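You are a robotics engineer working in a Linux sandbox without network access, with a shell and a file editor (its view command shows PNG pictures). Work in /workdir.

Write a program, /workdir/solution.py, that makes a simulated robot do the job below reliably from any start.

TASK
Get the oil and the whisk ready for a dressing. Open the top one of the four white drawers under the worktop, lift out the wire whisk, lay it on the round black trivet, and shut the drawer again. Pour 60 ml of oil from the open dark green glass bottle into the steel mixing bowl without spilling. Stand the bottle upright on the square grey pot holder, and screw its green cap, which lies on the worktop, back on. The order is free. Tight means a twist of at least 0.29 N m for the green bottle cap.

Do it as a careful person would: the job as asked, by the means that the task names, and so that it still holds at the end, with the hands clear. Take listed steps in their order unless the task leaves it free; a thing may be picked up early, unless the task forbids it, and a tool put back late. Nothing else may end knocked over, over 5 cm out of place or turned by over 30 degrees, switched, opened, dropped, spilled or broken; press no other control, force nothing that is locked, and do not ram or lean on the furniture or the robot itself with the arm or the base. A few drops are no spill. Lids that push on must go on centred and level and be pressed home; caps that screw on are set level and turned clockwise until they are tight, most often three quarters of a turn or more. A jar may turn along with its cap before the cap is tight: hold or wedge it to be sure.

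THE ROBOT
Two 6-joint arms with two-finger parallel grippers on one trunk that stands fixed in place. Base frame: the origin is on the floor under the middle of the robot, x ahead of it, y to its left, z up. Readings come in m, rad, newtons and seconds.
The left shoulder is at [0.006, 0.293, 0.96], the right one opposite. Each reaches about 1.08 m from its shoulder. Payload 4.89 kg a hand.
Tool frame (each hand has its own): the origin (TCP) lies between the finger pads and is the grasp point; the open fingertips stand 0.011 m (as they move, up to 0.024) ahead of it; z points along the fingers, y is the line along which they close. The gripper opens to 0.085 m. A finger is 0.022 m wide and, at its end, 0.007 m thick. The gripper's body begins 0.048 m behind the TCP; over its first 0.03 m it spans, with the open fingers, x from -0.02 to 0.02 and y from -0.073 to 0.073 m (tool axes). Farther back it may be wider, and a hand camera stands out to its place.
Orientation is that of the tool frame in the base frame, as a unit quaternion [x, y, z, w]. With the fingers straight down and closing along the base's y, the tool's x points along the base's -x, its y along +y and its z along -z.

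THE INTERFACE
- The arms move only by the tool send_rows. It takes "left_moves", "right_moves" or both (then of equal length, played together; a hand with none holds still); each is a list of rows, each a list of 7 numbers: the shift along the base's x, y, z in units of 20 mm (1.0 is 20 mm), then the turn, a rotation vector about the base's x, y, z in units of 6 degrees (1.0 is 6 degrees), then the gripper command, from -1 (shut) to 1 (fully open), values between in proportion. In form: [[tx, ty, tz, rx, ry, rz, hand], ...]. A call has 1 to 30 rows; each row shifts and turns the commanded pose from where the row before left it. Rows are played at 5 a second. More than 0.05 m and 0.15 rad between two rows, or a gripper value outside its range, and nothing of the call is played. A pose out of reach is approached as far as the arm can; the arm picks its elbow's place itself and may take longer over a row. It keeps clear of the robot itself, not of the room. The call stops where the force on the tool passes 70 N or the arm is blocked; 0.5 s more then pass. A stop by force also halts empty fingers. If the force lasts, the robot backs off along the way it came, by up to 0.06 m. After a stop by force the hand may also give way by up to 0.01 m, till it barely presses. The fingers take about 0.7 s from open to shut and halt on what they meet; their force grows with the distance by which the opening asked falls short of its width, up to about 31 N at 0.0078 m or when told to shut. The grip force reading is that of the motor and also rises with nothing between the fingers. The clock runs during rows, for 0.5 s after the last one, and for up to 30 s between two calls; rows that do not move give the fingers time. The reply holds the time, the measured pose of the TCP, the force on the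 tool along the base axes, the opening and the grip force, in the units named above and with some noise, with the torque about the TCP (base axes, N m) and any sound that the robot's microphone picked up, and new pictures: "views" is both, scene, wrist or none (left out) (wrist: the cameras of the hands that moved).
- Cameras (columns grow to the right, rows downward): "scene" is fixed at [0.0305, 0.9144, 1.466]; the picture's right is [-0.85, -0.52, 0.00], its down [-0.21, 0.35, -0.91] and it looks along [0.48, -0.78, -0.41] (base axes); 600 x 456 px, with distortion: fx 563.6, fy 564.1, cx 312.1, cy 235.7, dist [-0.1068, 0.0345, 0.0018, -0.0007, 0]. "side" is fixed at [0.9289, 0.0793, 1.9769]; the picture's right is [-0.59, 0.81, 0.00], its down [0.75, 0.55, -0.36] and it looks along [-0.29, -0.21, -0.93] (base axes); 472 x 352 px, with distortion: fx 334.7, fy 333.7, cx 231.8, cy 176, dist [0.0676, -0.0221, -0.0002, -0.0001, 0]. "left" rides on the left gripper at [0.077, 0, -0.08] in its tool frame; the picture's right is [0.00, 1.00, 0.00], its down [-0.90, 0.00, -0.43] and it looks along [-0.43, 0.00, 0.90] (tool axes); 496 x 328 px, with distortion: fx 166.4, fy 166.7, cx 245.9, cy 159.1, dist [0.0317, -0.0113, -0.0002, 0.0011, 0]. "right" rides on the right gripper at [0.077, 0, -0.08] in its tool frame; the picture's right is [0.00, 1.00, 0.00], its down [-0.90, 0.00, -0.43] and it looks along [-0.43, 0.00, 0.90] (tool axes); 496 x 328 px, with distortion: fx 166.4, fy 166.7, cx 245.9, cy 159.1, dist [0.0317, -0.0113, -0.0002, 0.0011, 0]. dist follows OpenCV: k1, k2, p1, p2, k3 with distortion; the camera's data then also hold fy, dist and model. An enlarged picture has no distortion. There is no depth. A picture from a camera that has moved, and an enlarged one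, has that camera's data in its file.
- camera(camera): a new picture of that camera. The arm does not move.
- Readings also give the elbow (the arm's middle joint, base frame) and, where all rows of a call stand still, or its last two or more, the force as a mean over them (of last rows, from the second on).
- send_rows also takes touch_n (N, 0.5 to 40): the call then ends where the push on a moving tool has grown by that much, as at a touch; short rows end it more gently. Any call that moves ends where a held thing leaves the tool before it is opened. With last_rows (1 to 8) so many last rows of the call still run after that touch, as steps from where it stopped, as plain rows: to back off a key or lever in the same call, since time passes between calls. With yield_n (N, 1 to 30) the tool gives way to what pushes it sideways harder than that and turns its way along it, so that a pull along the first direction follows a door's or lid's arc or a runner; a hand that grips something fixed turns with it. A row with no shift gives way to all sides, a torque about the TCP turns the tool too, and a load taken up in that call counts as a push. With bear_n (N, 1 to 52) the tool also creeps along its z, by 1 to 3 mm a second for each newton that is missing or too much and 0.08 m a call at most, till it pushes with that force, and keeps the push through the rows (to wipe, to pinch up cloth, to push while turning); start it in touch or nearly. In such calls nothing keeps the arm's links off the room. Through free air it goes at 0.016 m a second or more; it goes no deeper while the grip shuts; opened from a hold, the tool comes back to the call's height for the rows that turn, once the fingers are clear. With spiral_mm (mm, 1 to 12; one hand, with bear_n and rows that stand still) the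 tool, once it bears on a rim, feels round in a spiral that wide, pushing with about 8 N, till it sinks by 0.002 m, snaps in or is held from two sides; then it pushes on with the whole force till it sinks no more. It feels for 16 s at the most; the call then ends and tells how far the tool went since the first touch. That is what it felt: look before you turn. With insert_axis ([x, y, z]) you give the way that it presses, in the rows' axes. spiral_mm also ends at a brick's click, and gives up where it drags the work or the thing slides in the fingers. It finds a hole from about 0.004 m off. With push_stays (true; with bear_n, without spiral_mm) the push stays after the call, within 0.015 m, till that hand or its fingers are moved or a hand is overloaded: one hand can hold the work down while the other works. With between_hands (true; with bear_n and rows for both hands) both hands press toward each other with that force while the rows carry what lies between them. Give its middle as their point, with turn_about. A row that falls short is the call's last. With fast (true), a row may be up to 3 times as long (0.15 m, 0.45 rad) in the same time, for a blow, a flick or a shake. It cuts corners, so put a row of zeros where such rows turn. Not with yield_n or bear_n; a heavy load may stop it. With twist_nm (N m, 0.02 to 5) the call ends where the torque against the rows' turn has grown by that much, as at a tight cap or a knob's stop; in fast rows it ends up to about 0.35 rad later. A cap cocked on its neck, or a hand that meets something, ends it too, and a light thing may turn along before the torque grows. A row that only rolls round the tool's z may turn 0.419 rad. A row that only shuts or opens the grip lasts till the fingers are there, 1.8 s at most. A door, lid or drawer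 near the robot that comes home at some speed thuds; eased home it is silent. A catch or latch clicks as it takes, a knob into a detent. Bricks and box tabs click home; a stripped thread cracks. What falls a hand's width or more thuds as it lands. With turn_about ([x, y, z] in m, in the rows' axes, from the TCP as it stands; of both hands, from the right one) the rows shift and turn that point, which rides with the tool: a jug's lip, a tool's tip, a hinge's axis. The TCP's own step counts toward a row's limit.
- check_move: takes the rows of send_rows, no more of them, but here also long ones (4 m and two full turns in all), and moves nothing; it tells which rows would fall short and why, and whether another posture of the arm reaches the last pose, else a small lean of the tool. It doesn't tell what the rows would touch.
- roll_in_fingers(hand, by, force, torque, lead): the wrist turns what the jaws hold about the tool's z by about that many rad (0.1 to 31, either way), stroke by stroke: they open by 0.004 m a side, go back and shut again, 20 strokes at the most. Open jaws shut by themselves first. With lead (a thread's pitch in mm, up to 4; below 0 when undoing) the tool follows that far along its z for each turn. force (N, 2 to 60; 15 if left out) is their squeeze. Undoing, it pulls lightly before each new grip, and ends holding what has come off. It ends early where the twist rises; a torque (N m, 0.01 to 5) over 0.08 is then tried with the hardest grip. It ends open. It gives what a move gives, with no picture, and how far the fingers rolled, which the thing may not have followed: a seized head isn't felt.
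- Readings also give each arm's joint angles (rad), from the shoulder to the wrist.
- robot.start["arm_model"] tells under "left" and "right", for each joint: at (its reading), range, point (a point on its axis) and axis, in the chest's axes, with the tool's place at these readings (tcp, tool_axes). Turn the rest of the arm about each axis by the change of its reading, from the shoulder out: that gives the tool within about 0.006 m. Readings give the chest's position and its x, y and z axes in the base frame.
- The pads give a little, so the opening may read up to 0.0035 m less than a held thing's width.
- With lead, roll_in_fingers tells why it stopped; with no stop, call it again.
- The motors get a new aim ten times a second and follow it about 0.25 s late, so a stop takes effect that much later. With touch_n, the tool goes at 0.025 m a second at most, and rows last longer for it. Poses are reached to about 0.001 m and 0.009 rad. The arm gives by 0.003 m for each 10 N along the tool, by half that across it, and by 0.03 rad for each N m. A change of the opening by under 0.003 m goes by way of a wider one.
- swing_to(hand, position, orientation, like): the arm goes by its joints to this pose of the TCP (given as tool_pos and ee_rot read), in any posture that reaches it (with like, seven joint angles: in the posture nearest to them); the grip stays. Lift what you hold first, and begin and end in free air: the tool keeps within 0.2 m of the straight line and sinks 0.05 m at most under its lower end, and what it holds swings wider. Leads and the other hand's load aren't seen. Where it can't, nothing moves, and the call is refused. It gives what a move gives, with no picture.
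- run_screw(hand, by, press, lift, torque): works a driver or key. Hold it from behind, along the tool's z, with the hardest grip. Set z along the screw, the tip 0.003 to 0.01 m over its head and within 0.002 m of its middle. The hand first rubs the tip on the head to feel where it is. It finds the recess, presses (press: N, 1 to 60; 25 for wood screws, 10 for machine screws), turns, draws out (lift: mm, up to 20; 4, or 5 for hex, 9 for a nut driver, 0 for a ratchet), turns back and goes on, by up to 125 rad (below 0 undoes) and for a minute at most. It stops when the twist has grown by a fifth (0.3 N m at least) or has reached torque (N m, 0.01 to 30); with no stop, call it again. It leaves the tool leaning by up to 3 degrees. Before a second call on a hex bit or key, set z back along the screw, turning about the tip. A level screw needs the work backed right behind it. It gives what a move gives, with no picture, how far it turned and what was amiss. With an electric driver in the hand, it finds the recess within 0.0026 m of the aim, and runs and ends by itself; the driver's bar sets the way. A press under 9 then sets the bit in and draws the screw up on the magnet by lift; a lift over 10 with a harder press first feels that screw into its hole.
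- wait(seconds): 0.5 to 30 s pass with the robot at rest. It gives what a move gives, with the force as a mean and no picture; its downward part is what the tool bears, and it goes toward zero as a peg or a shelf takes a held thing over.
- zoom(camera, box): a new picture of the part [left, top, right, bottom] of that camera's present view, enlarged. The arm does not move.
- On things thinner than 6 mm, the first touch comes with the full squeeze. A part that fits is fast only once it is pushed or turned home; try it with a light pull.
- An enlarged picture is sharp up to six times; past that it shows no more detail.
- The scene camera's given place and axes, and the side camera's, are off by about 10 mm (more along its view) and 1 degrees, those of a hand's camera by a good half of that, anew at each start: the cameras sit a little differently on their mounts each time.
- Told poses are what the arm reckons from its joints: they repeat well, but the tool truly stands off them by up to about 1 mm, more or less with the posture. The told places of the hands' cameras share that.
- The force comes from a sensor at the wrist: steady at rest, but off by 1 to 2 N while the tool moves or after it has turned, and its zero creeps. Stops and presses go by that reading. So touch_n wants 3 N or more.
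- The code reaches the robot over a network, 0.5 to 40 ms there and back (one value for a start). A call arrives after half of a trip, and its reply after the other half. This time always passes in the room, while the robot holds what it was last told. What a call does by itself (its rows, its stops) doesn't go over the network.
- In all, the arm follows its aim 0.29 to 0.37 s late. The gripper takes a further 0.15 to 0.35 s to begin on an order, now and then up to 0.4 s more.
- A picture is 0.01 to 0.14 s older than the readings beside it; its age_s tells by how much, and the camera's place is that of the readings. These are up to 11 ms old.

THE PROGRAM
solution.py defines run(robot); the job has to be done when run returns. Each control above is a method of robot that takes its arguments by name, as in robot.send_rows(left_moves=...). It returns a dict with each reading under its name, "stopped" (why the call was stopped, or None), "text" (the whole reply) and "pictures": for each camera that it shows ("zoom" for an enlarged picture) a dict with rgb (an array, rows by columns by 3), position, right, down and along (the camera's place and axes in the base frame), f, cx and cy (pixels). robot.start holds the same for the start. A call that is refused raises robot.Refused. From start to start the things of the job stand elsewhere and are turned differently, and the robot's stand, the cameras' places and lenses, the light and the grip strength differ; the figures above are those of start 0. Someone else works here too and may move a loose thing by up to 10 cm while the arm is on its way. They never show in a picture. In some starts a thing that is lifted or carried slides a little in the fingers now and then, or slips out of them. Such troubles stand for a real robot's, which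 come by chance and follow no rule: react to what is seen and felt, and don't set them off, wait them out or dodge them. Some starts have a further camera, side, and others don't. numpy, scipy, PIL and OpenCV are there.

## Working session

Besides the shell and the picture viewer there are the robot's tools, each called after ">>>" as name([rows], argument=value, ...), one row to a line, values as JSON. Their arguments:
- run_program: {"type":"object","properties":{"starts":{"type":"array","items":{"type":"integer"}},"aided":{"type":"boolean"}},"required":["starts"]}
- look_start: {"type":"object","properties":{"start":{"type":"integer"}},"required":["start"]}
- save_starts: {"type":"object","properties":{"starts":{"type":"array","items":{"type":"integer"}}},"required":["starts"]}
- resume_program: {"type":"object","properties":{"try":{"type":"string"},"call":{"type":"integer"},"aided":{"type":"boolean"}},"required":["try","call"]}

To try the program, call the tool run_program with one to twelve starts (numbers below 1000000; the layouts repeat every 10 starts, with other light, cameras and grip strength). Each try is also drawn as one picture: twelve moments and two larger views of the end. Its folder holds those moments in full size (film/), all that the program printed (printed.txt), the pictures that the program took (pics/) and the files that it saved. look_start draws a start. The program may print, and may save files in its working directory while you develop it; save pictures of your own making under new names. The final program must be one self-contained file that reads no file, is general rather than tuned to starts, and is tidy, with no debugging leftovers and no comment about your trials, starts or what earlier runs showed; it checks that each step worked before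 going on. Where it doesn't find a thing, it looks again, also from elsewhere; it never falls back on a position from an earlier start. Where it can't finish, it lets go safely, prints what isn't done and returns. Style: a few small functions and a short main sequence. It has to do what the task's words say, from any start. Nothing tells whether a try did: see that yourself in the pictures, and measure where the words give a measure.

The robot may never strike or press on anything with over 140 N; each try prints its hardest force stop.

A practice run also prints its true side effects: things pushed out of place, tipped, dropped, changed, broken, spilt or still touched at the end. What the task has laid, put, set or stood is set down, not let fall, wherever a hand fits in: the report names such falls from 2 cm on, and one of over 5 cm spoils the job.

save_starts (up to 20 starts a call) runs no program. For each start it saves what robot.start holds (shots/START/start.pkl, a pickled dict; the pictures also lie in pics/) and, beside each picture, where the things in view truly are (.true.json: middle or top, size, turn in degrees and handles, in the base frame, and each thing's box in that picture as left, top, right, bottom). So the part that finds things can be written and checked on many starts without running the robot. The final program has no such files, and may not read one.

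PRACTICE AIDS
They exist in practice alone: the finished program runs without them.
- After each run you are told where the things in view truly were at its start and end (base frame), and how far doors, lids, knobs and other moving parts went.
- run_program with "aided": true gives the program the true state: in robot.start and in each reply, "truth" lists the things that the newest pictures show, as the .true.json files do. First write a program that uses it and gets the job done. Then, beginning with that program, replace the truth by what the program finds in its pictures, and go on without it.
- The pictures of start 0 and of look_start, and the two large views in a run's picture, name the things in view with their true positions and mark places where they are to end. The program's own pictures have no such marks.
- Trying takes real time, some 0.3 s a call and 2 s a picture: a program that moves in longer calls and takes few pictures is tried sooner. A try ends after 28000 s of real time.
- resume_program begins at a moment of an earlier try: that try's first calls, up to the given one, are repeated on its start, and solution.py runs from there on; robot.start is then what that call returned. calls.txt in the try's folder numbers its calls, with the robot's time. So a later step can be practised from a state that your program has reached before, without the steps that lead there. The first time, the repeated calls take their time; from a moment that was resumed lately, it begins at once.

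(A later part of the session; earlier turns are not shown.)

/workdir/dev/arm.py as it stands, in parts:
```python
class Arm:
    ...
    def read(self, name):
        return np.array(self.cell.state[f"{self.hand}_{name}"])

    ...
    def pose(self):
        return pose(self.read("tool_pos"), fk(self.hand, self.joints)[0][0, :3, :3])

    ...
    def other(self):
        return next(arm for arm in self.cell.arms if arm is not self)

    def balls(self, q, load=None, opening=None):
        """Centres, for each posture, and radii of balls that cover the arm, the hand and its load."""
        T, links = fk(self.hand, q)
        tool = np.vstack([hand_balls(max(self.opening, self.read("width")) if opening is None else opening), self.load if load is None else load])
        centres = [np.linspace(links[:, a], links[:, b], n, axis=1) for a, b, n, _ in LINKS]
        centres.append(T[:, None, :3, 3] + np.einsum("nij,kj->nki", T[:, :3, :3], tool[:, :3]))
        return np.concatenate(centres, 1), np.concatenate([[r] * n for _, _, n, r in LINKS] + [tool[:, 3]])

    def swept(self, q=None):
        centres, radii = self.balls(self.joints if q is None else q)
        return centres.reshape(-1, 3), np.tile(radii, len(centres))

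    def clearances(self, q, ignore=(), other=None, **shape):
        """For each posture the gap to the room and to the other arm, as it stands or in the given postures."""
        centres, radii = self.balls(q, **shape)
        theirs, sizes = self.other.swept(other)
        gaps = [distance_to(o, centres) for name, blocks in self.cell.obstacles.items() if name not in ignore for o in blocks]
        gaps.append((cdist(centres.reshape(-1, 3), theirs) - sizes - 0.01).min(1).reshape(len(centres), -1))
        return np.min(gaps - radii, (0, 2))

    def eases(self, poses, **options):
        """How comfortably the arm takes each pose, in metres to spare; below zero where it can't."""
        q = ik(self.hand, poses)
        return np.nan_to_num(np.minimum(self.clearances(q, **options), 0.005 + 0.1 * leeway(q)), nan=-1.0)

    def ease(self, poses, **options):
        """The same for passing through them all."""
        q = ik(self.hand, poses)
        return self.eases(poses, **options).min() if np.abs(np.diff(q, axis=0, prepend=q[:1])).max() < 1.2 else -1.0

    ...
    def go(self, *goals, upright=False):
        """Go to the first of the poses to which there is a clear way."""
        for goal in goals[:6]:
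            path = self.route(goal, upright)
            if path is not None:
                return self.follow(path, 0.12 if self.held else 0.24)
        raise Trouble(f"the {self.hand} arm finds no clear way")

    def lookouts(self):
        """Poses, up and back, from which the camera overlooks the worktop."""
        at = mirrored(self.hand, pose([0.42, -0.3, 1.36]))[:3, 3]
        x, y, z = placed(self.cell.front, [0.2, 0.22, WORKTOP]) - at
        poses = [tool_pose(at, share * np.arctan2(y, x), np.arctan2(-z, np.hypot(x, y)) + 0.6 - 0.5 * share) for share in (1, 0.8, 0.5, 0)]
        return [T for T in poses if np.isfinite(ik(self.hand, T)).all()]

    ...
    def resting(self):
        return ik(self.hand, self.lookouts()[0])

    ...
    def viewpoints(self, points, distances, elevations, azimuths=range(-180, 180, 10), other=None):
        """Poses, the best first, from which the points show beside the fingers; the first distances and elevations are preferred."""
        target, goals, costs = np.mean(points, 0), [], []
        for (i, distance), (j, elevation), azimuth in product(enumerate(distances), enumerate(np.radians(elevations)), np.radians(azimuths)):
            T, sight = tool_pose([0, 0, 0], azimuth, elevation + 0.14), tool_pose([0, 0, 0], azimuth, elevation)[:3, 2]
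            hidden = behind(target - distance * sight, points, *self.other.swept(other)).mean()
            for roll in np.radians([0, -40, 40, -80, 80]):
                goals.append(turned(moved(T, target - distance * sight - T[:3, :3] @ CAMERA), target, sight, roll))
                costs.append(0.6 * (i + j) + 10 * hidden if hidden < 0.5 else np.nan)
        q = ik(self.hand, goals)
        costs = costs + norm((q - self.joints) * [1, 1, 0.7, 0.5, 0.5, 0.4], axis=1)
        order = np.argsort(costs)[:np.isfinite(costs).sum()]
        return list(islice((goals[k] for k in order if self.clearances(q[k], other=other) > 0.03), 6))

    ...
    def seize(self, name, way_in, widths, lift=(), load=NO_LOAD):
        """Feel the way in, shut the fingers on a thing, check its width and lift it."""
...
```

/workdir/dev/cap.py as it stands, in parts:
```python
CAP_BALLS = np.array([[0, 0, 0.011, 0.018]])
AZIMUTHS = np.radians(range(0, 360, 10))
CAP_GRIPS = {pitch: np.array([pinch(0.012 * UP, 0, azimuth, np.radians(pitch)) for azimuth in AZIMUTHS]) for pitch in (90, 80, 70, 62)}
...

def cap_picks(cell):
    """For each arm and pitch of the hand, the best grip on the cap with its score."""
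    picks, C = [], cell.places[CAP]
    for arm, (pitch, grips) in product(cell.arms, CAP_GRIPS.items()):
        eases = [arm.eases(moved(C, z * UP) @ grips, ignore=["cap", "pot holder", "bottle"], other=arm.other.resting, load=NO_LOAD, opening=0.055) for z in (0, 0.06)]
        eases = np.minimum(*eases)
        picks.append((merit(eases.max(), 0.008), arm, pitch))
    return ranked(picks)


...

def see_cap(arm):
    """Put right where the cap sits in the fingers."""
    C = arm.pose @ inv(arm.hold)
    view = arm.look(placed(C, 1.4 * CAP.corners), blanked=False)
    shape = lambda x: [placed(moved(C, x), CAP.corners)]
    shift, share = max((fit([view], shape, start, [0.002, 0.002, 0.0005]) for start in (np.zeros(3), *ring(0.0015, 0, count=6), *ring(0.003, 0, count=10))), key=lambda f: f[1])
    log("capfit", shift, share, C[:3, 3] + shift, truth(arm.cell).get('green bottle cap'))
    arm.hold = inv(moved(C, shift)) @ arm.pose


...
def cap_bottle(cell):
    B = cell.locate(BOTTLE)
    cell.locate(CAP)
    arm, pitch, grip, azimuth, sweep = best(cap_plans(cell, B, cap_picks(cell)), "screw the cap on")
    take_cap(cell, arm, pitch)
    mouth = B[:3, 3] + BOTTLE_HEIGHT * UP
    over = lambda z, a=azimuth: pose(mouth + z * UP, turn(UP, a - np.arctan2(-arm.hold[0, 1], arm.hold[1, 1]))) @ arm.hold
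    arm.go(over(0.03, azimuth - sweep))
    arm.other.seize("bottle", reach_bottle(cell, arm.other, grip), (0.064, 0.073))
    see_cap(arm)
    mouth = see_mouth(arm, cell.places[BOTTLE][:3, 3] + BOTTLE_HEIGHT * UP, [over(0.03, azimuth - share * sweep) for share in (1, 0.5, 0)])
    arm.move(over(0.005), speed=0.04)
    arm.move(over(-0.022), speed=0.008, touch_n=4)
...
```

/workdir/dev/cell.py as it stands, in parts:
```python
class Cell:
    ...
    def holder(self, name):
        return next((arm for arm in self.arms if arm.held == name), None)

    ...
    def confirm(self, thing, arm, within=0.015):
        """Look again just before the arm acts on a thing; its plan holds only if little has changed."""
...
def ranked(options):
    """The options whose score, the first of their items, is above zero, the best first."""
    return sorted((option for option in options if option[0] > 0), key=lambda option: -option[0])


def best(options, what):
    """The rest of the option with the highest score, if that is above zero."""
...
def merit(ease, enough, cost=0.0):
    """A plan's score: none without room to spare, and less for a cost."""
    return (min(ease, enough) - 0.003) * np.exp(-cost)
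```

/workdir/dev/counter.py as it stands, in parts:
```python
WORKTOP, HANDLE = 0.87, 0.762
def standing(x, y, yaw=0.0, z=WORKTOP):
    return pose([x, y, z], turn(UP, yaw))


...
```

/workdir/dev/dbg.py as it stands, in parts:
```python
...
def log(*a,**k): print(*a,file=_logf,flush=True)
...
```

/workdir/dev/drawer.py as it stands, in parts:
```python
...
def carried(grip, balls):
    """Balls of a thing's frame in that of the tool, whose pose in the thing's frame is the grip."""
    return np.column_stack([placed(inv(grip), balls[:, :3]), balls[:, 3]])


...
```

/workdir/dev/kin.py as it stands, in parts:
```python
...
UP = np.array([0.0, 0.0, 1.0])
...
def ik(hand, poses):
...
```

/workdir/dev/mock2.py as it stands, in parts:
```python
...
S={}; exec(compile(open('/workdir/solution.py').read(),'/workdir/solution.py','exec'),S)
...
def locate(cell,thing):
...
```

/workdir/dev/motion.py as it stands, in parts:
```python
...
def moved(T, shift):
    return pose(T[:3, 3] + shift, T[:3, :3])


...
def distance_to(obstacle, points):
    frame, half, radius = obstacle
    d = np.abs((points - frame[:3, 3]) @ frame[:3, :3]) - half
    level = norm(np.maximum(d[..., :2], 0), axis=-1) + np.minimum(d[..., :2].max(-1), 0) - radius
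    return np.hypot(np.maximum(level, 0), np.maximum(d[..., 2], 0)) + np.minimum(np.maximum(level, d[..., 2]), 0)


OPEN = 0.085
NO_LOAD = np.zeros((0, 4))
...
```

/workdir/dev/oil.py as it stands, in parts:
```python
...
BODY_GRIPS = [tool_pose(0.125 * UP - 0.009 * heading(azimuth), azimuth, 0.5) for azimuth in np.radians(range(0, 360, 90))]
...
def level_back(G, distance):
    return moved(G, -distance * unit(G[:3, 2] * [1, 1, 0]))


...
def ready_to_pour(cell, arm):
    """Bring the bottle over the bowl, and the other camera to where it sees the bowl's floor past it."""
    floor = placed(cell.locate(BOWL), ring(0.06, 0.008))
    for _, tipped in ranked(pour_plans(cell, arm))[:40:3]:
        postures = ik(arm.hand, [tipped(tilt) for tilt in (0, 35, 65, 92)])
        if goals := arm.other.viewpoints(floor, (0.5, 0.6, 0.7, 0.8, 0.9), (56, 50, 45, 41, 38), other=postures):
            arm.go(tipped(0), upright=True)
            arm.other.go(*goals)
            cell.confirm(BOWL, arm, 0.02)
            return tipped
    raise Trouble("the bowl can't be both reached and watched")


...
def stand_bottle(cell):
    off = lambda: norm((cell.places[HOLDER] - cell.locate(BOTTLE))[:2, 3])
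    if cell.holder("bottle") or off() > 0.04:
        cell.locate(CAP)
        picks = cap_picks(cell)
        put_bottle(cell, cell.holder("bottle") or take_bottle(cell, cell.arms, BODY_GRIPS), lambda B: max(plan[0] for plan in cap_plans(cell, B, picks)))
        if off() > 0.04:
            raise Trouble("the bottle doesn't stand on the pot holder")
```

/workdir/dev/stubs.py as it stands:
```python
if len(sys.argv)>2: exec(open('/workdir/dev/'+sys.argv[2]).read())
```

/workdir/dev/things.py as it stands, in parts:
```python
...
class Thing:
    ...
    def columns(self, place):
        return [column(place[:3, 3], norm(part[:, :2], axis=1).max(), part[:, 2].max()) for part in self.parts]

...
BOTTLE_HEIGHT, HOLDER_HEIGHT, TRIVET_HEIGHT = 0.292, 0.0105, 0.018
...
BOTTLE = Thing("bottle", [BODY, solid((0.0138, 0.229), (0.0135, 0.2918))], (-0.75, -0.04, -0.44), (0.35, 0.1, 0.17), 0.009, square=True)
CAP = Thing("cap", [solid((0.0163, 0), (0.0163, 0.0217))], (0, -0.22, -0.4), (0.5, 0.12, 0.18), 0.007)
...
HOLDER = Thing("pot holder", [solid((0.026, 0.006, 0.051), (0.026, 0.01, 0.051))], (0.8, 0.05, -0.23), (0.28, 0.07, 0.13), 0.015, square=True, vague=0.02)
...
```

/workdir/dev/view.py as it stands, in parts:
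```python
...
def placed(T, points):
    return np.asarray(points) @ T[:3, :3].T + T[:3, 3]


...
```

```bash
cd /workdir/dev && cat > d1.py <<'E'
_sb=S['stand_bottle']
def stand_bottle(cell):
    g=S; globals().update({k:v for k,v in S.items() if k not in ('stand_bottle',)})
    cell.locate(CAP); C=cell.places[CAP]
    print('holder',cell.holder('bottle').hand)
    for arm,(pitch,grips) in product(cell.arms,CAP_GRIPS.items()):
        for ign in (["cap","pot holder","bottle"],["cap","pot holder","bottle","worktop"]):
            e=[arm.eases(moved(C, z * UP) @ grips, ignore=ign, other=arm.other.resting, load=NO_LOAD, opening=0.055) for z in (0, 0.06)]
            print(arm.hand,pitch,np.minimum(*e).max().round(4),end=' ')
        print()
    H=cell.places[HOLDER]
    for arm in cell.arms:
      for pitch in CAP_GRIPS:
        over = [pose(H[:3, 3] + (0.0105+BOTTLE_HEIGHT + z) * UP) @ CAP_GRIPS[pitch] for z in (-0.022, 0.035)]
        e=np.min([arm.eases(p,ignore=['bottle'],other=arm.other.resting,load=NO_LOAD,opening=0.05) for p in over],0)
        print(arm.hand,pitch,' '.join('%d'%(1000*max(x,-.001)) for x in e))
    for arm in cell.arms:
        print(arm.hand,'steady',' '.join('%d'%(1000*max(-.001,arm.ease([level_back(G,0.075),G],ignore=["bottle", "pot holder", "cap"], other=arm.other.resting, load=NO_LOAD, opening=OPEN))) for G in [standing(*H[:2,3],a,WORKTOP+.0105)@BODY_GRIPS[0] for a in AZIMUTHS]))
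    sys.exit()
S['stand_bottle']=stand_bottle
E
python3 mock2.py 2 d1.py; python3 mock2.py 8 d1.py
```

```text
holder left
left 90 0.0174 left 90 0.0174 
left 80 0.0188 left 80 0.0188 
left 70 0.0197 left 70 0.0197 
left 62 0.0201 left 62 0.0201 
right 90 0.0174 right 90 0.0174 
right 80 0.0188 right 80 0.0188 
right 70 0.0197 right 70 0.0197 
right 62 0.0201 right 62 0.0201 
left 90 -1 -1 -1 -1 -1 -1 -1 -1 -1 -1 -1 -1 -1 -1 -1 -1 -1 -1 -1 -1 -1 -1 -1 -1 -1 -1 -1 -1 -1 -1 -1 -1 -1 -1 -1 -1
left 80 -1 -1 -1 -1 -1 -1 -1 -1 -1 -1 -1 -1 -1 -1 -1 -1 -1 -1 -1 -1 -1 -1 -1 -1 -1 -1 -1 -1 -1 -1 -1 -1 -1 -1 -1 -1
left 70 -1 -1 -1 -1 -1 -1 -1 -1 -1 -1 -1 -1 -1 -1 -1 -1 -1 -1 -1 -1 -1 -1 -1 -1 -1 -1 -1 -1 -1 -1 -1 -1 -1 -1 -1 -1
left 62 -1 -1 -1 -1 -1 -1 -1 -1 -1 -1 -1 -1 -1 -1 -1 -1 -1 -1 -1 -1 -1 -1 -1 -1 -1 -1 -1 -1 -1 -1 -1 -1 -1 -1 -1 -1
right 90 -1 -1 -1 -1 -1 -1 -1 -1 -1 -1 -1 -1 -1 -1 -1 -1 -1 -1 -1 -1 -1 -1 -1 -1 -1 -1 -1 -1 -1 -1 -1 -1 -1 -1 -1 -1
right 80 7 11 12 11 6 -1 -1 -1 -1 -1 -1 -1 -1 -1 -1 -1 -1 -1 -1 -1 -1 -1 -1 -1 -1 -1 -1 -1 -1 -1 -1 -1 -1 -1 -1 -1
right 70 55 58 59 58 55 50 42 31 13 -1 -1 -1 -1 -1 -1 -1 -1 -1 -1 -1 -1 -1 -1 -1 -1 -1 -1 -1 -1 -1 -1 -1 16 32 43 50
right 62 78 81 82 81 78 73 65 54 38 12 -1 -1 -1 -1 -1 -1 -1 -1 -1 -1 -1 -1 -1 -1 -1 -1 -1 -1 -1 -1 -1 17 40 54 65 72
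left steady 34 17 -1 -1 -1 -1 -1 -1 -1 -1 -1 -1 -1 -1 -1 -1 -1 -1 -1 -1 -1 -1 -1 -1 -1 21 30 32 40 53 69 78 71 69 73 54
right steady 57 52 52 52 41 36 36 32 30 30 12 16 -1 -1 -1 -1 -1 -1 -1 -1 -1 -1 -1 -1 -1 -1 -1 -1 -1 -1 -1 -1 -1 8 24 44
holder right
left 90 0.0174 left 90 0.0174 
left 80 0.0188 left 80 0.0188 
left 70 0.0197 left 70 0.0197 
left 62 0.0201 left 62 0.0201 
right 90 -1.0 right 90 -1.0 
right 80 0.0188 right 80 0.0188 
right 70 0.0197 right 70 0.0197 
right 62 0.0201 right 62 0.0201 
left 90 -1 -1 -1 -1 -1 -1 -1 -1 -1 -1 -1 -1 -1 -1 -1 -1 -1 -1 -1 -1 -1 -1 -1 -1 -1 -1 -1 -1 -1 -1 -1 -1 -1 -1 -1 -1
left 80 -1 -1 -1 -1 -1 -1 -1 -1 -1 -1 -1 -1 -1 -1 -1 -1 -1 -1 -1 -1 -1 -1 -1 -1 -1 -1 -1 -1 -1 -1 -1 -1 -1 -1 -1 -1
left 70 -1 -1 -1 -1 -1 -1 -1 -1 -1 -1 -1 -1 -1 -1 -1 -1 -1 -1 -1 -1 -1 -1 -1 -1 -1 -1 -1 -1 -1 -1 -1 -1 -1 -1 -1 -1
left 62 22 -1 -1 -1 -1 -1 -1 -1 -1 -1 -1 -1 -1 -1 -1 -1 -1 -1 -1 -1 -1 -1 -1 -1 -1 -1 -1 -1 -1 24 36 42 45 45 42 35
right 90 -1 -1 -1 -1 -1 -1 -1 -1 -1 -1 -1 -1 -1 -1 -1 -1 -1 -1 -1 -1 -1 -1 -1 -1 -1 -1 -1 -1 -1 -1 -1 -1 -1 -1 -1 -1
right 80 33 36 37 37 35 32 27 20 10 -1 -1 -1 -1 -1 -1 -1 -1 -1 -1 -1 -1 -1 -1 -1 -1 -1 -1 -1 -1 -1 -1 -1 -1 15 23 29
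right 70 67 70 72 71 69 66 60 53 42 28 -1 -1 -1 -1 -1 -1 -1 -1 -1 -1 -1 -1 -1 -1 -1 -1 -1 -1 -1 -1 -1 16 34 46 55 62
right 62 80 87 87 87 87 86 80 71 60 44 21 -1 -1 -1 -1 -1 -1 -1 -1 -1 -1 -1 -1 -1 -1 -1 -1 -1 -1 -1 -1 32 50 56 63 71
left steady 34 16 -1 -1 -1 -1 -1 -1 -1 -1 -1 -1 -1 -1 -1 -1 -1 -1 -1 -1 -1 -1 -1 -1 -1 31 30 31 37 49 66 70 62 60 60 46
right steady 37 36 36 36 36 18 16 33 30 14 4 4 -1 -1 -1 -1 -1 -1 -1 -1 -1 -1 -1 -1 -1 -1 -1 -1 -1 -1 -1 -1 -1 -1 17 36
```

```bash
cd /workdir/dev && python3 - <<'E'
import re
def sub(f,a,b,n=1):
    s=open(f).read(); assert s.count(a)>=1,(f,a); open(f,'w').write(s.replace(a,b))
sub('arm.py','''    def swept(self, q=None):
        centres, radii = self.balls(self.joints if q is None else q)
''','''    def swept(self, poses=None, **shape):
        """The same balls in one list, for the arm as it stands or for all of these poses."""
        centres, radii = self.balls(self.joints if poses is None else ik(self.hand, poses), **shape)
''')
sub('arm.py','''as it stands or in the given postures."""''','''as it stands or as the given balls."""''')
sub('arm.py','theirs, sizes = self.other.swept(other)','theirs, sizes = other or self.other.swept()')
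sub('arm.py','return ik(self.hand, self.lookouts()[0])','return self.swept(self.lookouts()[0], load=NO_LOAD)')
sub('arm.py','''        target, goals, costs = np.mean(points, 0), [], []
''','''        target, goals, costs, other = np.mean(points, 0), [], [], other or self.other.swept()
''')
sub('arm.py','*self.other.swept(other)).mean()','*other).mean()')
sub('oil.py','''        postures = ik(arm.hand, [tipped(tilt) for tilt in (0, 35, 65, 92)])
''','''        pourer = arm.swept([tipped(tilt) for tilt in (0, 35, 65, 92)])
''')
sub('oil.py','other=postures','other=pourer')
sub('oil.py','picks = cap_picks(cell)','picks = cap_picks(cell, moved(cell.places[HOLDER], HOLDER_HEIGHT * UP))')
s=open('cap.py').read()
a=s.index('def cap_picks'); b=s.index('def see_cap')
s=s[:a]+'''def cap_picks(cell, B):
    """For each arm and pitch of the hand, the best grip on the cap, with the bottle standing at B."""
    picks, C = [], cell.places[CAP]
    for arm, (pitch, grips) in product(cell.arms, CAP_GRIPS.items()):
        options = dict(ignore=["cap", "pot holder", "worktop", "bottle"], extra=BOTTLE.columns(B), other=arm.other.resting, load=NO_LOAD, opening=0.055)
        eases = np.minimum(arm.eases(C @ grips, **options), arm.eases(moved(C, 0.06 * UP) @ grips, **options))
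        beside = [distance_to(cell.obstacles["pot holder"][0], placed(C @ grip, [[0, y, 0.02] for y in (-0.032, 0.032)])).min() for grip in grips]
        picks += ranked((merit(ease, 0.03, 100 * max(0, 0.005 - gap)), arm, pitch, grip) for ease, gap, grip in zip(eases, beside, grips))[:1]
    return picks


def cap_plans(B, picks):
    """Ways for one hand to pick the cap and turn it, from an azimuth by a sweep, while the other steadies the bottle with a grip."""
    yield 0.0,
    for (score, arm, pitch, pick), grip in product(picks, BODY_GRIPS):
        helper, way_in, empty = arm.other, [level_back(B @ grip, 0.075), B @ grip], dict(load=NO_LOAD, opening=OPEN)
        steady = helper.ease(way_in, ignore=["bottle", "pot holder", "cap"], other=arm.resting, **empty)
        if steady > 0.003:
            overs = [pose(B[:3, 3] + (BOTTLE_HEIGHT + z) * UP) @ CAP_GRIPS[pitch] for z in (-0.022, 0.035)]
            eases = np.min([arm.eases(poses, ignore=["bottle"], other=helper.swept(way_in, **empty), load=NO_LOAD, opening=0.05) for poses in overs], 0)
            for k, count in product(range(36), (4, 6, 9, 12)):
                ease = min(steady, eases[k - np.arange(count + 1)].min())
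                yield score ** 0.5 * merit(ease, 0.025, -np.log(count) - pitch / 200), arm, pick, grip, AZIMUTHS[k], AZIMUTHS[count]


def take_cap(cell, arm, grip):
    arm.go(moved(cell.places[CAP] @ grip, 0.06 * UP))
    G, arm.opening, arm.hold = cell.confirm(CAP, arm) @ grip, 0.055, grip
    arm.seize("cap", [moved(G, 0.035 * UP), G], (0.029, 0.036), [moved(G, 0.05 * UP)], carried(grip, CAP_BALLS))


'''+s[b:]
s=s.replace('''    arm, pitch, grip, azimuth, sweep = best(cap_plans(cell, B, cap_picks(cell)), "screw the cap on")
    take_cap(cell, arm, pitch)''','''    arm, pick, grip, azimuth, sweep = best(cap_plans(B, cap_picks(cell, B)), "screw the cap on")
    take_cap(cell, arm, pick)''')
open('cap.py','w').write(s)
sub('oil.py','cap_plans(cell, B, picks)','cap_plans(B, picks)')
sub('arm.py','def clearances(self, q, ignore=(), other=None, **shape):','def clearances(self, q, ignore=(), extra=(), other=None, **shape):')
sub('arm.py','''        gaps = [distance_to(o, centres) for name, blocks in self.cell.obstacles.items() if name not in ignore for o in blocks]
''','''        gaps = [distance_to(o, centres) for name, blocks in dict(self.cell.obstacles, extra=extra).items() if name not in ignore for o in blocks]
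''')
E
./mk && time ./mocks 0 9 && ./plans 0 1 2 3 4 5 6 7 8 9
```

```text
0 sim 211 cpu 7|
1 sim 221 cpu 8|
3 sim 226 cpu 10|
2 sim 252 cpu 16|
4 sim 225 cpu 10|
5 sim 220 cpu 9|
6 sim 229 cpu 9|
7 sim 220 cpu 9|
8 sim 209 cpu 10|
9 sim 228 cpu 8|
0: move drawer 0.004 left 0.036|take whisk 0.016 right 0.044|lay whisk 0.012 |move drawer 0.004 left 0.036|take bottle 0.037 right|stand bottle 0.000 |screw cap on 0.027 right 1.396 2.094|
1: move drawer 0.010 right 0.036|take whisk 0.015 left 0.044|lay whisk 0.005 |move drawer 0.010 right 0.036|take bottle 0.035 left|stand bottle 0.001 |screw cap on 0.048 left 0.698 2.094|
2: move drawer 0.004 left 0.036|move drawer 0.001 left 0.06|take whisk 0.015 right 0.044|lay whisk 0.009 |move drawer 0.001 left 0.06|move drawer 0.008 left 0.036|take bottle 0.037 left|stand bottle 0.001 |screw cap on 0.047 right 1.396 2.094|
3: move drawer 0.010 right 0.036|take whisk 0.015 right 0.044|lay whisk 0.007 |move drawer 0.010 right 0.036|take bottle 0.004 left|stand bottle 0.001 |screw cap on 0.049 left 0.523 2.094|
4: move drawer 0.006 right 0.036|take whisk 0.016 left 0.044|lay whisk 0.010 |move drawer 0.006 right 0.036|take bottle 0.037 left|stand bottle 0.001 |screw cap on 0.049 left 0.0 2.094|
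5: move drawer 0.006 right 0.036|take whisk 0.015 right 0.044|lay whisk 0.006 |move drawer 0.006 right 0.036|take bottle 0.027 left|stand bottle 0.001 |screw cap on 0.049 left 0.523 2.094|
6: move drawer 0.010 right 0.036|take whisk 0.015 right 0.044|lay whisk 0.006 |move drawer 0.010 right 0.036|take bottle 0.027 left|stand bottle 0.001 |screw cap on 0.047 left 0.698 2.094|
7: move drawer 0.009 right 0.036|take whisk 0.010 left 0.044|lay whisk 0.003 |move drawer 0.009 right 0.036|take bottle 0.022 left|stand bottle 0.001 |screw cap on 0.035 left 0.349 1.570|
8: move drawer 0.004 right 0.036|take whisk 0.006 left 0.044|lay whisk 0.009 |move drawer 0.004 right 0.036|take bottle 0.011 right|stand bottle 0.000 |screw cap on 0.026 right 1.221 2.094|
9: move drawer 0.008 left 0.036|take whisk 0.016 left 0.044|lay whisk 0.011 |move drawer 0.008 left 0.036|take bottle 0.028 left|stand bottle 0.001 |screw cap on 0.049 left 0.0 2.094|
real	0m51.903s
user	1m37.917s
sys	0m0.913s
```

```bash
cd /workdir/dev && (./mocks 10 59 > ../tmp/mocks.txt 2>&1 &) ; sleep 1; echo started
```

```text
started
```

>>> run_program(starts=[30,31,42,33,34,35,36,37,38,39], aided=true)

```text
start 30: the program ran to its end; ended at 221 s after 148 calls; force stops 0; side effects: olive oil is still touched; picture: runs/011_start30/film.png
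truly, at the start (base frame, m): top worktop drawer middle [0.828, -0.329, 0.746], slid to 0.0 (shut 0.0, open 0.475); trivet middle [0.66, -0.381, 0.879], turned -46.0 degrees; olive oil bottle middle [0.932, 0.04, 1.016], turned 148.0 degrees; steel mixing bowl middle [1.065, -0.307, 0.922], turned -49.0 degrees; pot holder middle [0.814, -0.15, 0.876], turned -142.0 degrees
truly, at the end (base frame, m): top worktop drawer middle [0.828, -0.329, 0.746], slid to 0.0 (shut 0.0, open 0.475); whisk middle [0.631, -0.379, 0.912], turned 179.0 degrees; trivet middle [0.66, -0.381, 0.879], turned -46.0 degrees; olive oil bottle middle [0.815, -0.13, 1.076], turned 90.0 degrees; steel mixing bowl middle [1.065, -0.307, 0.922], turned -49.0 degrees; pot holder middle [0.814, -0.15, 0.876], turned -142.0 degrees; green bottle cap middle [0.891, -0.028, 0.881], turned -135.0 degrees; tomato slice middle [0.869, -0.473, 0.877], turned -36.0 degrees; tomato slice middle [0.903, -0.473, 0.887], turned 144.0 degrees; tomato slice middle [0.917, -0.477, 0.882], turned 17.0 degrees; tomato slice middle [0.857, -0.492, 0.882], turned 111.0 degrees; clear plastic bowl middle [0.891, -0.502, 0.906], turned -135.0 degrees; tomato slice middle [0.861, -0.506, 0.887], turned 35.0 degrees; tomato slice middle [0.927, -0.497, 0.877], turned 127.0 degrees; tomato slice middle [0.91, -0.526, 0.887], turned -10.0 degrees; tomato slice middle [0.877, -0.535, 0.877], turned 158.0 degrees
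truly, parts that move: top worktop drawer slides from 0 (shut) to 475 (open) mm: 0 at the start, 0 to 418.5 on the way, 0 at the end; second worktop drawer slides from 0 (shut) to 475 (open) mm: 0 at the start, 0 to 0 on the way, 0 at the end; third worktop drawer slides from 0 (shut) to 475 (open) mm: 0 at the start, 0 to 0 on the way, 0 at the end; oven temperature dial turns from 0 (shut) to 280 (open) degrees: 0 at the start, 0 to 0 on the way, 0 at the end; oven timer dial turns from 0 (shut) to 300 (open) degrees: 0 at the start, 0 to 0 on the way, 0 at the end
pour_oil the bowl can't be both reached and watched
pour_oil no arm can pour into the bowl
stand_bottle no arm can stand the bottle on the pot holder
stand_bottle the pot holder isn't where it was
cap_bottle the bottle isn't to be seen
cap_bottle the bottle isn't to be seen

start 31: the program ran to its end; ended at 350 s after 264 calls; force stops 0; side effects: olive oil is still touched; picture: runs/011_start31/film.png
truly, at the start (base frame, m): top worktop drawer middle [0.965, 0.192, 0.746], slid to 0.0 (shut 0.0, open 0.475); trivet middle [0.96, 0.023, 0.879], turned 140.0 degrees; olive oil bottle middle [0.68, 0.435, 1.016], turned 96.0 degrees; steel mixing bowl middle [0.901, 0.386, 0.922], turned 136.0 degrees; pot holder middle [0.777, 0.15, 0.876], turned -44.0 degrees; green bottle cap middle [0.665, 0.255, 0.881], turned -45.0 degrees
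truly, at the end (base frame, m): top worktop drawer middle [0.965, 0.192, 0.746], slid to -0.0 (shut 0.0, open 0.475); whisk middle [0.956, 0.026, 0.913], turned -20.0 degrees; trivet middle [0.96, 0.023, 0.879], turned 140.0 degrees; olive oil bottle middle [0.779, 0.139, 1.027], turned 109.0 degrees; steel mixing bowl middle [0.901, 0.386, 0.922], turned 136.0 degrees; pot holder middle [0.778, 0.15, 0.876], turned -44.0 degrees; green bottle cap middle [0.777, 0.139, 1.165], turned -46.0 degrees; tomato slice middle [1.109, 0.232, 0.877], turned 54.0 degrees; tomato slice middle [1.11, 0.266, 0.887], turned -126.0 degrees; tomato slice middle [1.128, 0.22, 0.882], turned -159.0 degrees; tomato slice middle [1.114, 0.281, 0.882], turned 107.0 degrees; tomato slice middle [1.143, 0.224, 0.887], turned 125.0 degrees; clear plastic bowl middle [1.138, 0.255, 0.906], turned -45.0 degrees; tomato slice middle [1.133, 0.291, 0.877], turned -143.0 degrees; tomato slice middle [1.163, 0.274, 0.887], turned 80.0 degrees; tomato slice middle [1.172, 0.241, 0.877], turned -112.0 degrees
truly, parts that move: top worktop drawer slides from 0 (shut) to 475 (open) mm: 0 at the start, 0 to 454.9 on the way, -0 at the end; second worktop drawer slides from 0 (shut) to 475 (open) mm: 0 at the start, 0 to 0 on the way, 0 at the end; oven temperature dial turns from 0 (shut) to 280 (open) degrees: 0 at the start, 0 to 0 on the way, 0 at the end; third worktop drawer slides from 0 (shut) to 475 (open) mm: 0 at the start, 0 to 0 on the way, 0 at the end; oven timer dial turns from 0 (shut) to 300 (open) degrees: 0 at the start, 0 to 0 on the way, 0 at the end; kitchen scale tare button slides from 0 (shut) to 2 (open) mm: -0 at the start, -0 to -0 on the way, -0 at the end
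cap_bottle the left arm fell short: stopped in row 8 (left hand): the torque grew by the amount asked; the commanded pose is now the measured one
cap_bottle the cap isn't to be seen

start 42: the program ran to its end; ended at 316 s after 235 calls; force stops 0; side effects: olive oil/cap is still touched; picture: runs/011_start42/film.png
truly, at the start (base frame, m): top worktop drawer middle [0.918, -0.247, 0.746], slid to 0.0 (shut 0.0, open 0.475); trivet middle [0.799, -0.339, 0.879], turned 3.0 degrees; olive oil bottle middle [0.881, 0.206, 1.016], turned 70.0 degrees; steel mixing bowl middle [1.02, -0.05, 0.922], turned -90.0 degrees; pot holder middle [0.8, -0.13, 0.876], turned -90.0 degrees
truly, at the end (base frame, m): top worktop drawer middle [0.918, -0.247, 0.746], slid to -0.0 (shut 0.0, open 0.475); whisk middle [0.819, -0.353, 0.913], turned -41.0 degrees; trivet middle [0.799, -0.339, 0.879], turned 3.0 degrees; olive oil bottle middle [0.798, -0.126, 1.026], turned 1.0 degrees; steel mixing bowl middle [1.02, -0.05, 0.922], turned -90.0 degrees; pot holder middle [0.8, -0.13, 0.876], turned -90.0 degrees; green bottle cap middle [0.799, -0.131, 1.214], turned -170.0 degrees
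truly, parts that move: top worktop drawer slides from 0 (shut) to 475 (open) mm: 0 at the start, 0 to 464.1 on the way, -0 at the end; second worktop drawer slides from 0 (shut) to 475 (open) mm: 0 at the start, 0 to 0 on the way, 0 at the end; oven temperature dial turns from 0 (shut) to 280 (open) degrees: 0 at the start, 0 to 0 on the way, 0 at the end; third worktop drawer slides from 0 (shut) to 475 (open) mm: 0 at the start, 0 to 0 on the way, 0 at the end; oven timer dial turns from 0 (shut) to 300 (open) degrees: 0 at the start, 0 to 0 on the way, 0 at the end; kitchen scale tare button slides from 0 (shut) to 2 (open) mm: -0 at the start, -0 to -0 on the way, -0 at the end
stand_bottle the pot holder isn't where it was
cap_bottle the bottle isn't where it was
cap_bottle the cap isn't to be seen

start 33: the program ran to its end; ended at 265 s after 205 calls; force stops 0; side effects: olive oil is still touched; olive oil/cap is still touched; picture: runs/011_start33/film.png
truly, at the start (base frame, m): top worktop drawer middle [0.93, 0.156, 0.746], slid to 0.0 (shut 0.0, open 0.475); trivet middle [0.927, -0.042, 0.879], turned 50.0 degrees; olive oil bottle middle [0.478, 0.332, 1.016], turned -53.0 degrees; steel mixing bowl middle [0.969, 0.4, 0.922], turned -46.0 degrees; pot holder middle [0.734, 0.12, 0.876], turned 45.0 degrees; green bottle cap middle [0.629, 0.219, 0.881], turned -45.0 degrees
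truly, at the end (base frame, m): top worktop drawer middle [0.93, 0.156, 0.746], slid to 0.0 (shut 0.0, open 0.475); whisk middle [0.954, -0.042, 0.912], turned -1.0 degrees; trivet middle [0.927, -0.042, 0.879], turned 50.0 degrees; olive oil bottle middle [0.739, 0.11, 1.026], turned -25.0 degrees; steel mixing bowl middle [0.969, 0.4, 0.922], turned -46.0 degrees; pot holder middle [0.734, 0.121, 0.876], turned 45.0 degrees; green bottle cap middle [0.737, 0.108, 1.168], turned 105.0 degrees; tomato slice middle [1.074, 0.197, 0.877], turned 54.0 degrees; tomato slice middle [1.075, 0.231, 0.887], turned -126.0 degrees; tomato slice middle [1.093, 0.185, 0.882], turned -159.0 degrees; tomato slice middle [1.078, 0.245, 0.882], turned 107.0 degrees; tomato slice middle [1.108, 0.189, 0.887], turned 125.0 degrees; clear plastic bowl middle [1.103, 0.219, 0.906], turned -45.0 degrees; tomato slice middle [1.098, 0.255, 0.877], turned -143.0 degrees; tomato slice middle [1.127, 0.238, 0.887], turned 80.0 degrees; tomato slice middle [1.136, 0.206, 0.877], turned -112.0 degrees
truly, parts that move: top worktop drawer slides from 0 (shut) to 475 (open) mm: 0 at the start, 0 to 459.3 on the way, 0 at the end; second worktop drawer slides from 0 (shut) to 475 (open) mm: 0 at the start, 0 to 0 on the way, 0 at the end; oven temperature dial turns from 0 (shut) to 280 (open) degrees: 0 at the start, 0 to 0 on the way, 0 at the end; third worktop drawer slides from 0 (shut) to 475 (open) mm: 0 at the start, 0 to 0 on the way, 0 at the end; oven timer dial turns from 0 (shut) to 300 (open) degrees: 0 at the start, 0 to 0 on the way, 0 at the end; kitchen scale tare button slides from 0 (shut) to 2 (open) mm: -0 at the start, -0 to -0 on the way, -0 at the end; dial turns from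 0 (shut) to 355 (open) degrees: 0 at the start, 0 to 0 on the way, 0 at the end
cap_bottle the left arm fell short: stopped in row 5 (left hand): it sank and bears again, or is held from two sides; the commanded pose is now the measured one
cap_bottle the bottle isn't to be seen

start 34: the program ran to its end; ended at 262 s after 220 calls; force stops 0; side effects: olive oil is still touched; picture: runs/011_start34/film.png
truly, at the start (base frame, m): top worktop drawer middle [0.895, 0.262, 0.746], slid to 0.0 (shut 0.0, open 0.475); trivet middle [0.874, 0.078, 0.879], turned -46.0 degrees; olive oil bottle middle [0.503, 0.556, 1.016], turned 28.0 degrees; steel mixing bowl middle [0.87, 0.52, 0.922], turned 45.0 degrees; pot holder middle [0.728, 0.261, 0.876], turned -45.0 degrees
truly, at the end (base frame, m): top worktop drawer middle [0.895, 0.262, 0.746], slid to -0.0 (shut 0.0, open 0.475); whisk middle [0.884, 0.077, 0.913], turned -11.0 degrees; trivet middle [0.874, 0.078, 0.879], turned -46.0 degrees; olive oil bottle middle [0.727, 0.247, 1.075], turned 12.0 degrees; steel mixing bowl middle [0.87, 0.52, 0.922], turned 45.0 degrees; pot holder middle [0.728, 0.261, 0.876], turned -45.0 degrees; green bottle cap middle [0.594, 0.325, 0.881], turned -45.0 degrees; tomato slice middle [1.039, 0.303, 0.877], turned 54.0 degrees; tomato slice middle [1.039, 0.337, 0.887], turned -126.0 degrees; tomato slice middle [1.043, 0.352, 0.882], turned 107.0 degrees; tomato slice middle [1.058, 0.291, 0.882], turned -159.0 degrees; clear plastic bowl middle [1.068, 0.325, 0.906], turned -45.0 degrees; tomato slice middle [1.072, 0.295, 0.887], turned 125.0 degrees; tomato slice middle [1.063, 0.361, 0.877], turned -143.0 degrees; tomato slice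 middle [1.092, 0.344, 0.887], turned 80.0 degrees; tomato slice middle [1.101, 0.312, 0.877], turned -112.0 degrees
truly, parts that move: top worktop drawer slides from 0 (shut) to 475 (open) mm: 0 at the start, 0 to 460.8 on the way, -0 at the end; second worktop drawer slides from 0 (shut) to 475 (open) mm: 0 at the start, 0 to 0 on the way, 0 at the end; oven temperature dial turns from 0 (shut) to 280 (open) degrees: 0 at the start, 0 to 0 on the way, 0 at the end; third worktop drawer slides from 0 (shut) to 475 (open) mm: 0 at the start, 0 to 0 on the way, 0 at the end; oven timer dial turns from 0 (shut) to 300 (open) degrees: 0 at the start, 0 to 0 on the way, 0 at the end; kitchen scale tare button slides from 0 (shut) to 2 (open) mm: -0 at the start, -0 to -0 on the way, -0 at the end
stand_bottle the pot holder isn't where it was
stand_bottle the pot holder isn't where it was
cap_bottle the bottle isn't to be seen
cap_bottle the bottle isn't to be seen

start 35: the program ran to its end; ended at 255 s after 214 calls; force stops 0; side effects: olive oil/cap is still touched; picture: runs/011_start35/film.png
truly, at the start (base frame, m): top worktop drawer middle [0.895, 0.192, 0.746], slid to 0.0 (shut 0.0, open 0.475); trivet middle [0.928, -0.02, 0.879], turned -50.0 degrees; olive oil bottle middle [0.488, 0.374, 1.016], turned 16.0 degrees; steel mixing bowl middle [0.876, 0.413, 0.922], turned -25.0 degrees; pot holder middle [0.741, 0.129, 0.876], turned 159.0 degrees
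truly, at the end (base frame, m): top worktop drawer middle [0.895, 0.192, 0.746], slid to -0.0 (shut 0.0, open 0.475); trivet middle [0.928, -0.02, 0.879], turned -50.0 degrees; olive oil bottle middle [0.762, 0.14, 1.026], turned 10.0 degrees; steel mixing bowl middle [0.876, 0.413, 0.922], turned -25.0 degrees; pot holder middle [0.741, 0.129, 0.876], turned 159.0 degrees; green bottle cap middle [0.763, 0.141, 1.212], turned -165.0 degrees
truly, parts that move: top worktop drawer slides from 0 (shut) to 475 (open) mm: 0 at the start, 0 to 457.8 on the way, -0 at the end; second worktop drawer slides from 0 (shut) to 475 (open) mm: 0 at the start, 0 to 0 on the way, 0 at the end; oven temperature dial turns from 0 (shut) to 280 (open) degrees: 0 at the start, 0 to 0 on the way, 0 at the end; third worktop drawer slides from 0 (shut) to 475 (open) mm: 0 at the start, 0 to 0 on the way, 0 at the end; oven timer dial turns from 0 (shut) to 300 (open) degrees: 0 at the start, 0 to 0 on the way, 0 at the end
move_whisk the whisk isn't where it was
move_whisk the whisk isn't where it was
cap_bottle the bottle isn't where it was
cap_bottle the cap isn't to be seen

start 36: the program ran to its end; ended at 311 s after 183 calls; force stops 0; side effects: olive oil is still touched; olive oil/cap is still touched; picture: runs/011_start36/film.png
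truly, at the start (base frame, m): top worktop drawer middle [0.93, 0.157, 0.746], slid to 0.0 (shut 0.0, open 0.475); trivet middle [0.972, -0.064, 0.879], turned -49.0 degrees; olive oil bottle middle [0.491, 0.42, 1.016], turned 1.0 degrees; steel mixing bowl middle [0.974, 0.442, 0.922], turned -126.0 degrees; pot holder middle [0.789, 0.093, 0.876], turned 125.0 degrees
truly, at the end (base frame, m): top worktop drawer middle [0.93, 0.157, 0.746], slid to 0.0 (shut 0.0, open 0.475); trivet middle [0.972, -0.064, 0.879], turned -49.0 degrees; olive oil bottle middle [0.807, 0.094, 1.026], turned -20.0 degrees; steel mixing bowl middle [0.974, 0.442, 0.922], turned -126.0 degrees; pot holder middle [0.788, 0.093, 0.876], turned 125.0 degrees; green bottle cap middle [0.81, 0.093, 1.168], turned -93.0 degrees; tomato slice middle [1.074, 0.197, 0.877], turned 54.0 degrees; tomato slice middle [1.074, 0.231, 0.887], turned -126.0 degrees; tomato slice middle [1.093, 0.185, 0.882], turned -159.0 degrees; tomato slice middle [1.078, 0.246, 0.882], turned 107.0 degrees; tomato slice middle [1.107, 0.189, 0.887], turned 125.0 degrees; clear plastic bowl middle [1.103, 0.22, 0.906], turned -45.0 degrees; tomato slice middle [1.098, 0.256, 0.877], turned -143.0 degrees; tomato slice middle [1.136, 0.206, 0.877], turned -112.0 degrees; tomato slice middle [1.127, 0.239, 0.887], turned 80.0 degrees; tomato slice middle [1.138, 0.228, 0.882], turned 9.0 degrees
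truly, parts that move: top worktop drawer slides from 0 (shut) to 475 (open) mm: 0 at the start, 0 to 458.7 on the way, 0 at the end; second worktop drawer slides from 0 (shut) to 475 (open) mm: 0 at the start, 0 to 0 on the way, 0 at the end; oven temperature dial turns from 0 (shut) to 280 (open) degrees: 0 at the start, 0 to 0 on the way, 0 at the end; third worktop drawer slides from 0 (shut) to 475 (open) mm: 0 at the start, 0 to 0 on the way, 0 at the end; oven timer dial turns from 0 (shut) to 300 (open) degrees: 0 at the start, 0 to 0 on the way, 0 at the end; kitchen scale tare button slides from 0 (shut) to 2 (open) mm: -0 at the start, -0 to -0 on the way, -0 at the end
move_whisk the whisk slipped out of the right hand
move_whisk the whisk slipped out of the right hand
pour_oil the bowl isn't where it was
pour_oil the bowl isn't where it was
cap_bottle the left arm fell short: stopped in row 5 (left hand): it sank and bears again, or is held from two sides; the commanded pose is now the measured one
cap_bottle the bottle isn't to be seen

start 37: the program ran to its end; ended at 267 s after 213 calls; force stops 0; side effects: olive oil is still touched; picture: runs/011_start37/film.png
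truly, at the start (base frame, m): top worktop drawer middle [0.965, 0.262, 0.746], slid to 0.0 (shut 0.0, open 0.475); trivet middle [0.989, 0.03, 0.879], turned -130.0 degrees; olive oil bottle middle [0.725, 0.399, 1.016], turned 171.0 degrees; steel mixing bowl middle [0.898, 0.474, 0.922], turned -45.0 degrees; pot holder middle [0.842, 0.194, 0.876], turned -23.0 degrees; green bottle cap middle [0.665, 0.325, 0.881], turned -45.0 degrees
truly, at the end (base frame, m): top worktop drawer middle [0.965, 0.262, 0.746], slid to 0.0 (shut 0.0, open 0.475); whisk middle [0.972, 0.026, 0.913], turned -171.0 degrees; trivet middle [0.989, 0.03, 0.879], turned -130.0 degrees; olive oil bottle middle [0.8, 0.391, 1.151], turned 148.0 degrees; steel mixing bowl middle [0.898, 0.474, 0.922], turned -45.0 degrees; pot holder middle [0.842, 0.194, 0.876], turned -23.0 degrees; green bottle cap middle [0.665, 0.325, 0.881], turned -45.0 degrees; tomato slice middle [1.11, 0.337, 0.887], turned -126.0 degrees; tomato slice middle [1.114, 0.352, 0.882], turned 107.0 degrees; oven glove middle [0.74, 0.727, 0.884], turned -54.0 degrees; tomato slice middle [1.109, 0.303, 0.877], turned 54.0 degrees; clear plastic bowl middle [1.138, 0.325, 0.906], turned -45.0 degrees; tomato slice middle [1.133, 0.361, 0.877], turned -143.0 degrees; tomato slice middle [1.128, 0.291, 0.882], turned -159.0 degrees; tomato slice middle [1.143, 0.295, 0.887], turned 125.0 degrees; tomato slice middle [1.163, 0.344, 0.887], turned 80.0 degrees
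truly, parts that move: top worktop drawer slides from 0 (shut) to 475 (open) mm: 0 at the start, 0 to 459.3 on the way, 0 at the end; second worktop drawer slides from 0 (shut) to 475 (open) mm: 0 at the start, 0 to 0 on the way, 0 at the end; oven temperature dial turns from 0 (shut) to 280 (open) degrees: 0 at the start, 0 to 0 on the way, 0 at the end; third worktop drawer slides from 0 (shut) to 475 (open) mm: 0 at the start, 0 to 0 on the way, 0 at the end; oven timer dial turns from 0 (shut) to 300 (open) degrees: 0 at the start, 0 to 0 on the way, 0 at the end; kitchen scale tare button slides from 0 (shut) to 2 (open) mm: -0 at the start, -0 to -0 on the way, -0 at the end
stand_bottle no arm can stand the bottle on the pot holder
stand_bottle no arm can stand the bottle on the pot holder
cap_bottle the bottle isn't to be seen
cap_bottle the bottle isn't to be seen

start 38: the program ran to its end; ended at 309 s after 260 calls; force stops 0; side effects: olive oil is still touched; olive oil/cap is still touched; picture: runs/011_start38/film.png
truly, at the start (base frame, m): top worktop drawer middle [0.757, -0.258, 0.746], slid to 0.0 (shut 0.0, open 0.475); trivet middle [0.579, -0.231, 0.879], turned 162.0 degrees; olive oil bottle middle [0.957, 0.04, 1.016], turned 70.0 degrees; steel mixing bowl middle [0.969, -0.24, 0.922], turned 122.0 degrees; pot holder middle [0.756, -0.092, 0.876], turned -135.0 degrees
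truly, at the end (base frame, m): top worktop drawer middle [0.757, -0.258, 0.746], slid to 0.0 (shut 0.0, open 0.475); trivet middle [0.579, -0.231, 0.879], turned 162.0 degrees; olive oil bottle middle [0.753, -0.087, 1.026], turned -101.0 degrees; steel mixing bowl middle [0.969, -0.24, 0.922], turned 122.0 degrees; pot holder middle [0.757, -0.092, 0.876], turned -135.0 degrees; green bottle cap middle [0.755, -0.084, 1.168], turned -84.0 degrees; tomato slice middle [0.798, -0.402, 0.877], turned -36.0 degrees; tomato slice middle [0.832, -0.403, 0.887], turned 144.0 degrees; tomato slice middle [0.847, -0.407, 0.882], turned 17.0 degrees; tomato slice middle [0.786, -0.421, 0.882], turned 111.0 degrees; clear plastic bowl middle [0.82, -0.431, 0.906], turned -135.0 degrees; tomato slice middle [0.79, -0.436, 0.887], turned 35.0 degrees; tomato slice middle [0.856, -0.426, 0.877], turned 127.0 degrees; tomato slice middle [0.839, -0.455, 0.887], turned -10.0 degrees; tomato slice middle [0.807, -0.465, 0.877], turned 158.0 degrees; tomato slice middle [0.829, -0.466, 0.882], turned -81.0 degrees
truly, parts that move: top worktop drawer slides from 0 (shut) to 475 (open) mm: 0 at the start, 0 to 340.8 on the way, 0 at the end; second worktop drawer slides from 0 (shut) to 475 (open) mm: 0 at the start, 0 to 0 on the way, 0 at the end; oven temperature dial turns from 0 (shut) to 280 (open) degrees: 0 at the start, 0 to 0 on the way, 0 at the end; third worktop drawer slides from 0 (shut) to 475 (open) mm: 0 at the start, 0 to 0 on the way, 0 at the end; oven timer dial turns from 0 (shut) to 300 (open) degrees: 0 at the start, 0 to 0 on the way, 0 at the end; kitchen scale tare button slides from 0 (shut) to 2 (open) mm: -0 at the start, -0 to -0 on the way, -0 at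 the end
move_whisk the whisk isn't where it was
move_whisk the whisk isn't where it was
pour_oil no arm can take the bottle
stand_bottle the pot holder isn't where it was
cap_bottle the right arm fell short: stopped in row 5 (right hand): it sank and bears again, or is held from two sides; the commanded pose is now the measured one
cap_bottle the bottle isn't to be seen

start 39: the program crashed; ended at 55 s after 67 calls; force stops 0; side effects: none; picture: runs/011_start39/film.png
truly, at the start (base frame, m): top worktop drawer middle [0.824, 0.404, 0.746], slid to 0.0 (shut 0.0, open 0.475); trivet middle [0.853, 0.168, 0.879], turned 60.0 degrees; olive oil bottle middle [0.478, 0.695, 1.016], turned -110.0 degrees; steel mixing bowl middle [0.868, 0.702, 0.922], turned -141.0 degrees; pot holder middle [0.641, 0.409, 0.876], turned -43.0 degrees
truly, at the end (base frame, m): top worktop drawer middle [0.824, 0.404, 0.746], slid to 0.0 (shut 0.0, open 0.475); trivet middle [0.853, 0.168, 0.879], turned 60.0 degrees; olive oil bottle middle [0.478, 0.695, 1.016], turned -110.0 degrees; steel mixing bowl middle [0.868, 0.702, 0.922], turned -141.0 degrees; pot holder middle [0.641, 0.409, 0.876], turned -43.0 degrees; green bottle cap middle [0.523, 0.467, 0.881], turned -45.0 degrees
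truly, parts that move: top worktop drawer slides from 0 (shut) to 475 (open) mm: 0 at the start, 0 to 0 on the way, 0 at the end
survey the right arm finds no clear way
Traceback (most recent call last):
  File "solution.py", line 1319, in run
    step(cell)
    ~~~~^^^^^^
  File "solution.py", line 841, in survey
    cell.locate(thing)
    ~~~~~~~~~~~^^^^^^^
  File "solution.py", line 767, in locate
    arm.park()
    ~~~~~~~~^^
  File "solution.py", line 623, in park
    self.go(*self.lookouts())
    ~~~~~~~^^^^^^^^^^^^^^^^^^
  File "solution.py", line 609, in go
    raise Trouble(f"the {self.hand} arm finds no clear way")
<run_path>.Trouble: the right arm finds no clear way

During handling of the above exception, another exception occurred:

Traceback (most recent call last):
  File "solution.py", line 1324, in run
    if not arm.held: arm.let_go(); arm.park()
                                   ~~~~~~~~^^
  File "solution.py", line 623, in park
    self.go(*self.lookouts())
    ~~~~~~~^^^^^^^^^^^^^^^^^^
  File "solution.py", line 609, in go
    raise Trouble(f"the {self.hand} arm finds no clear way")
<run_path>.Trouble: the right arm finds no clear way
```

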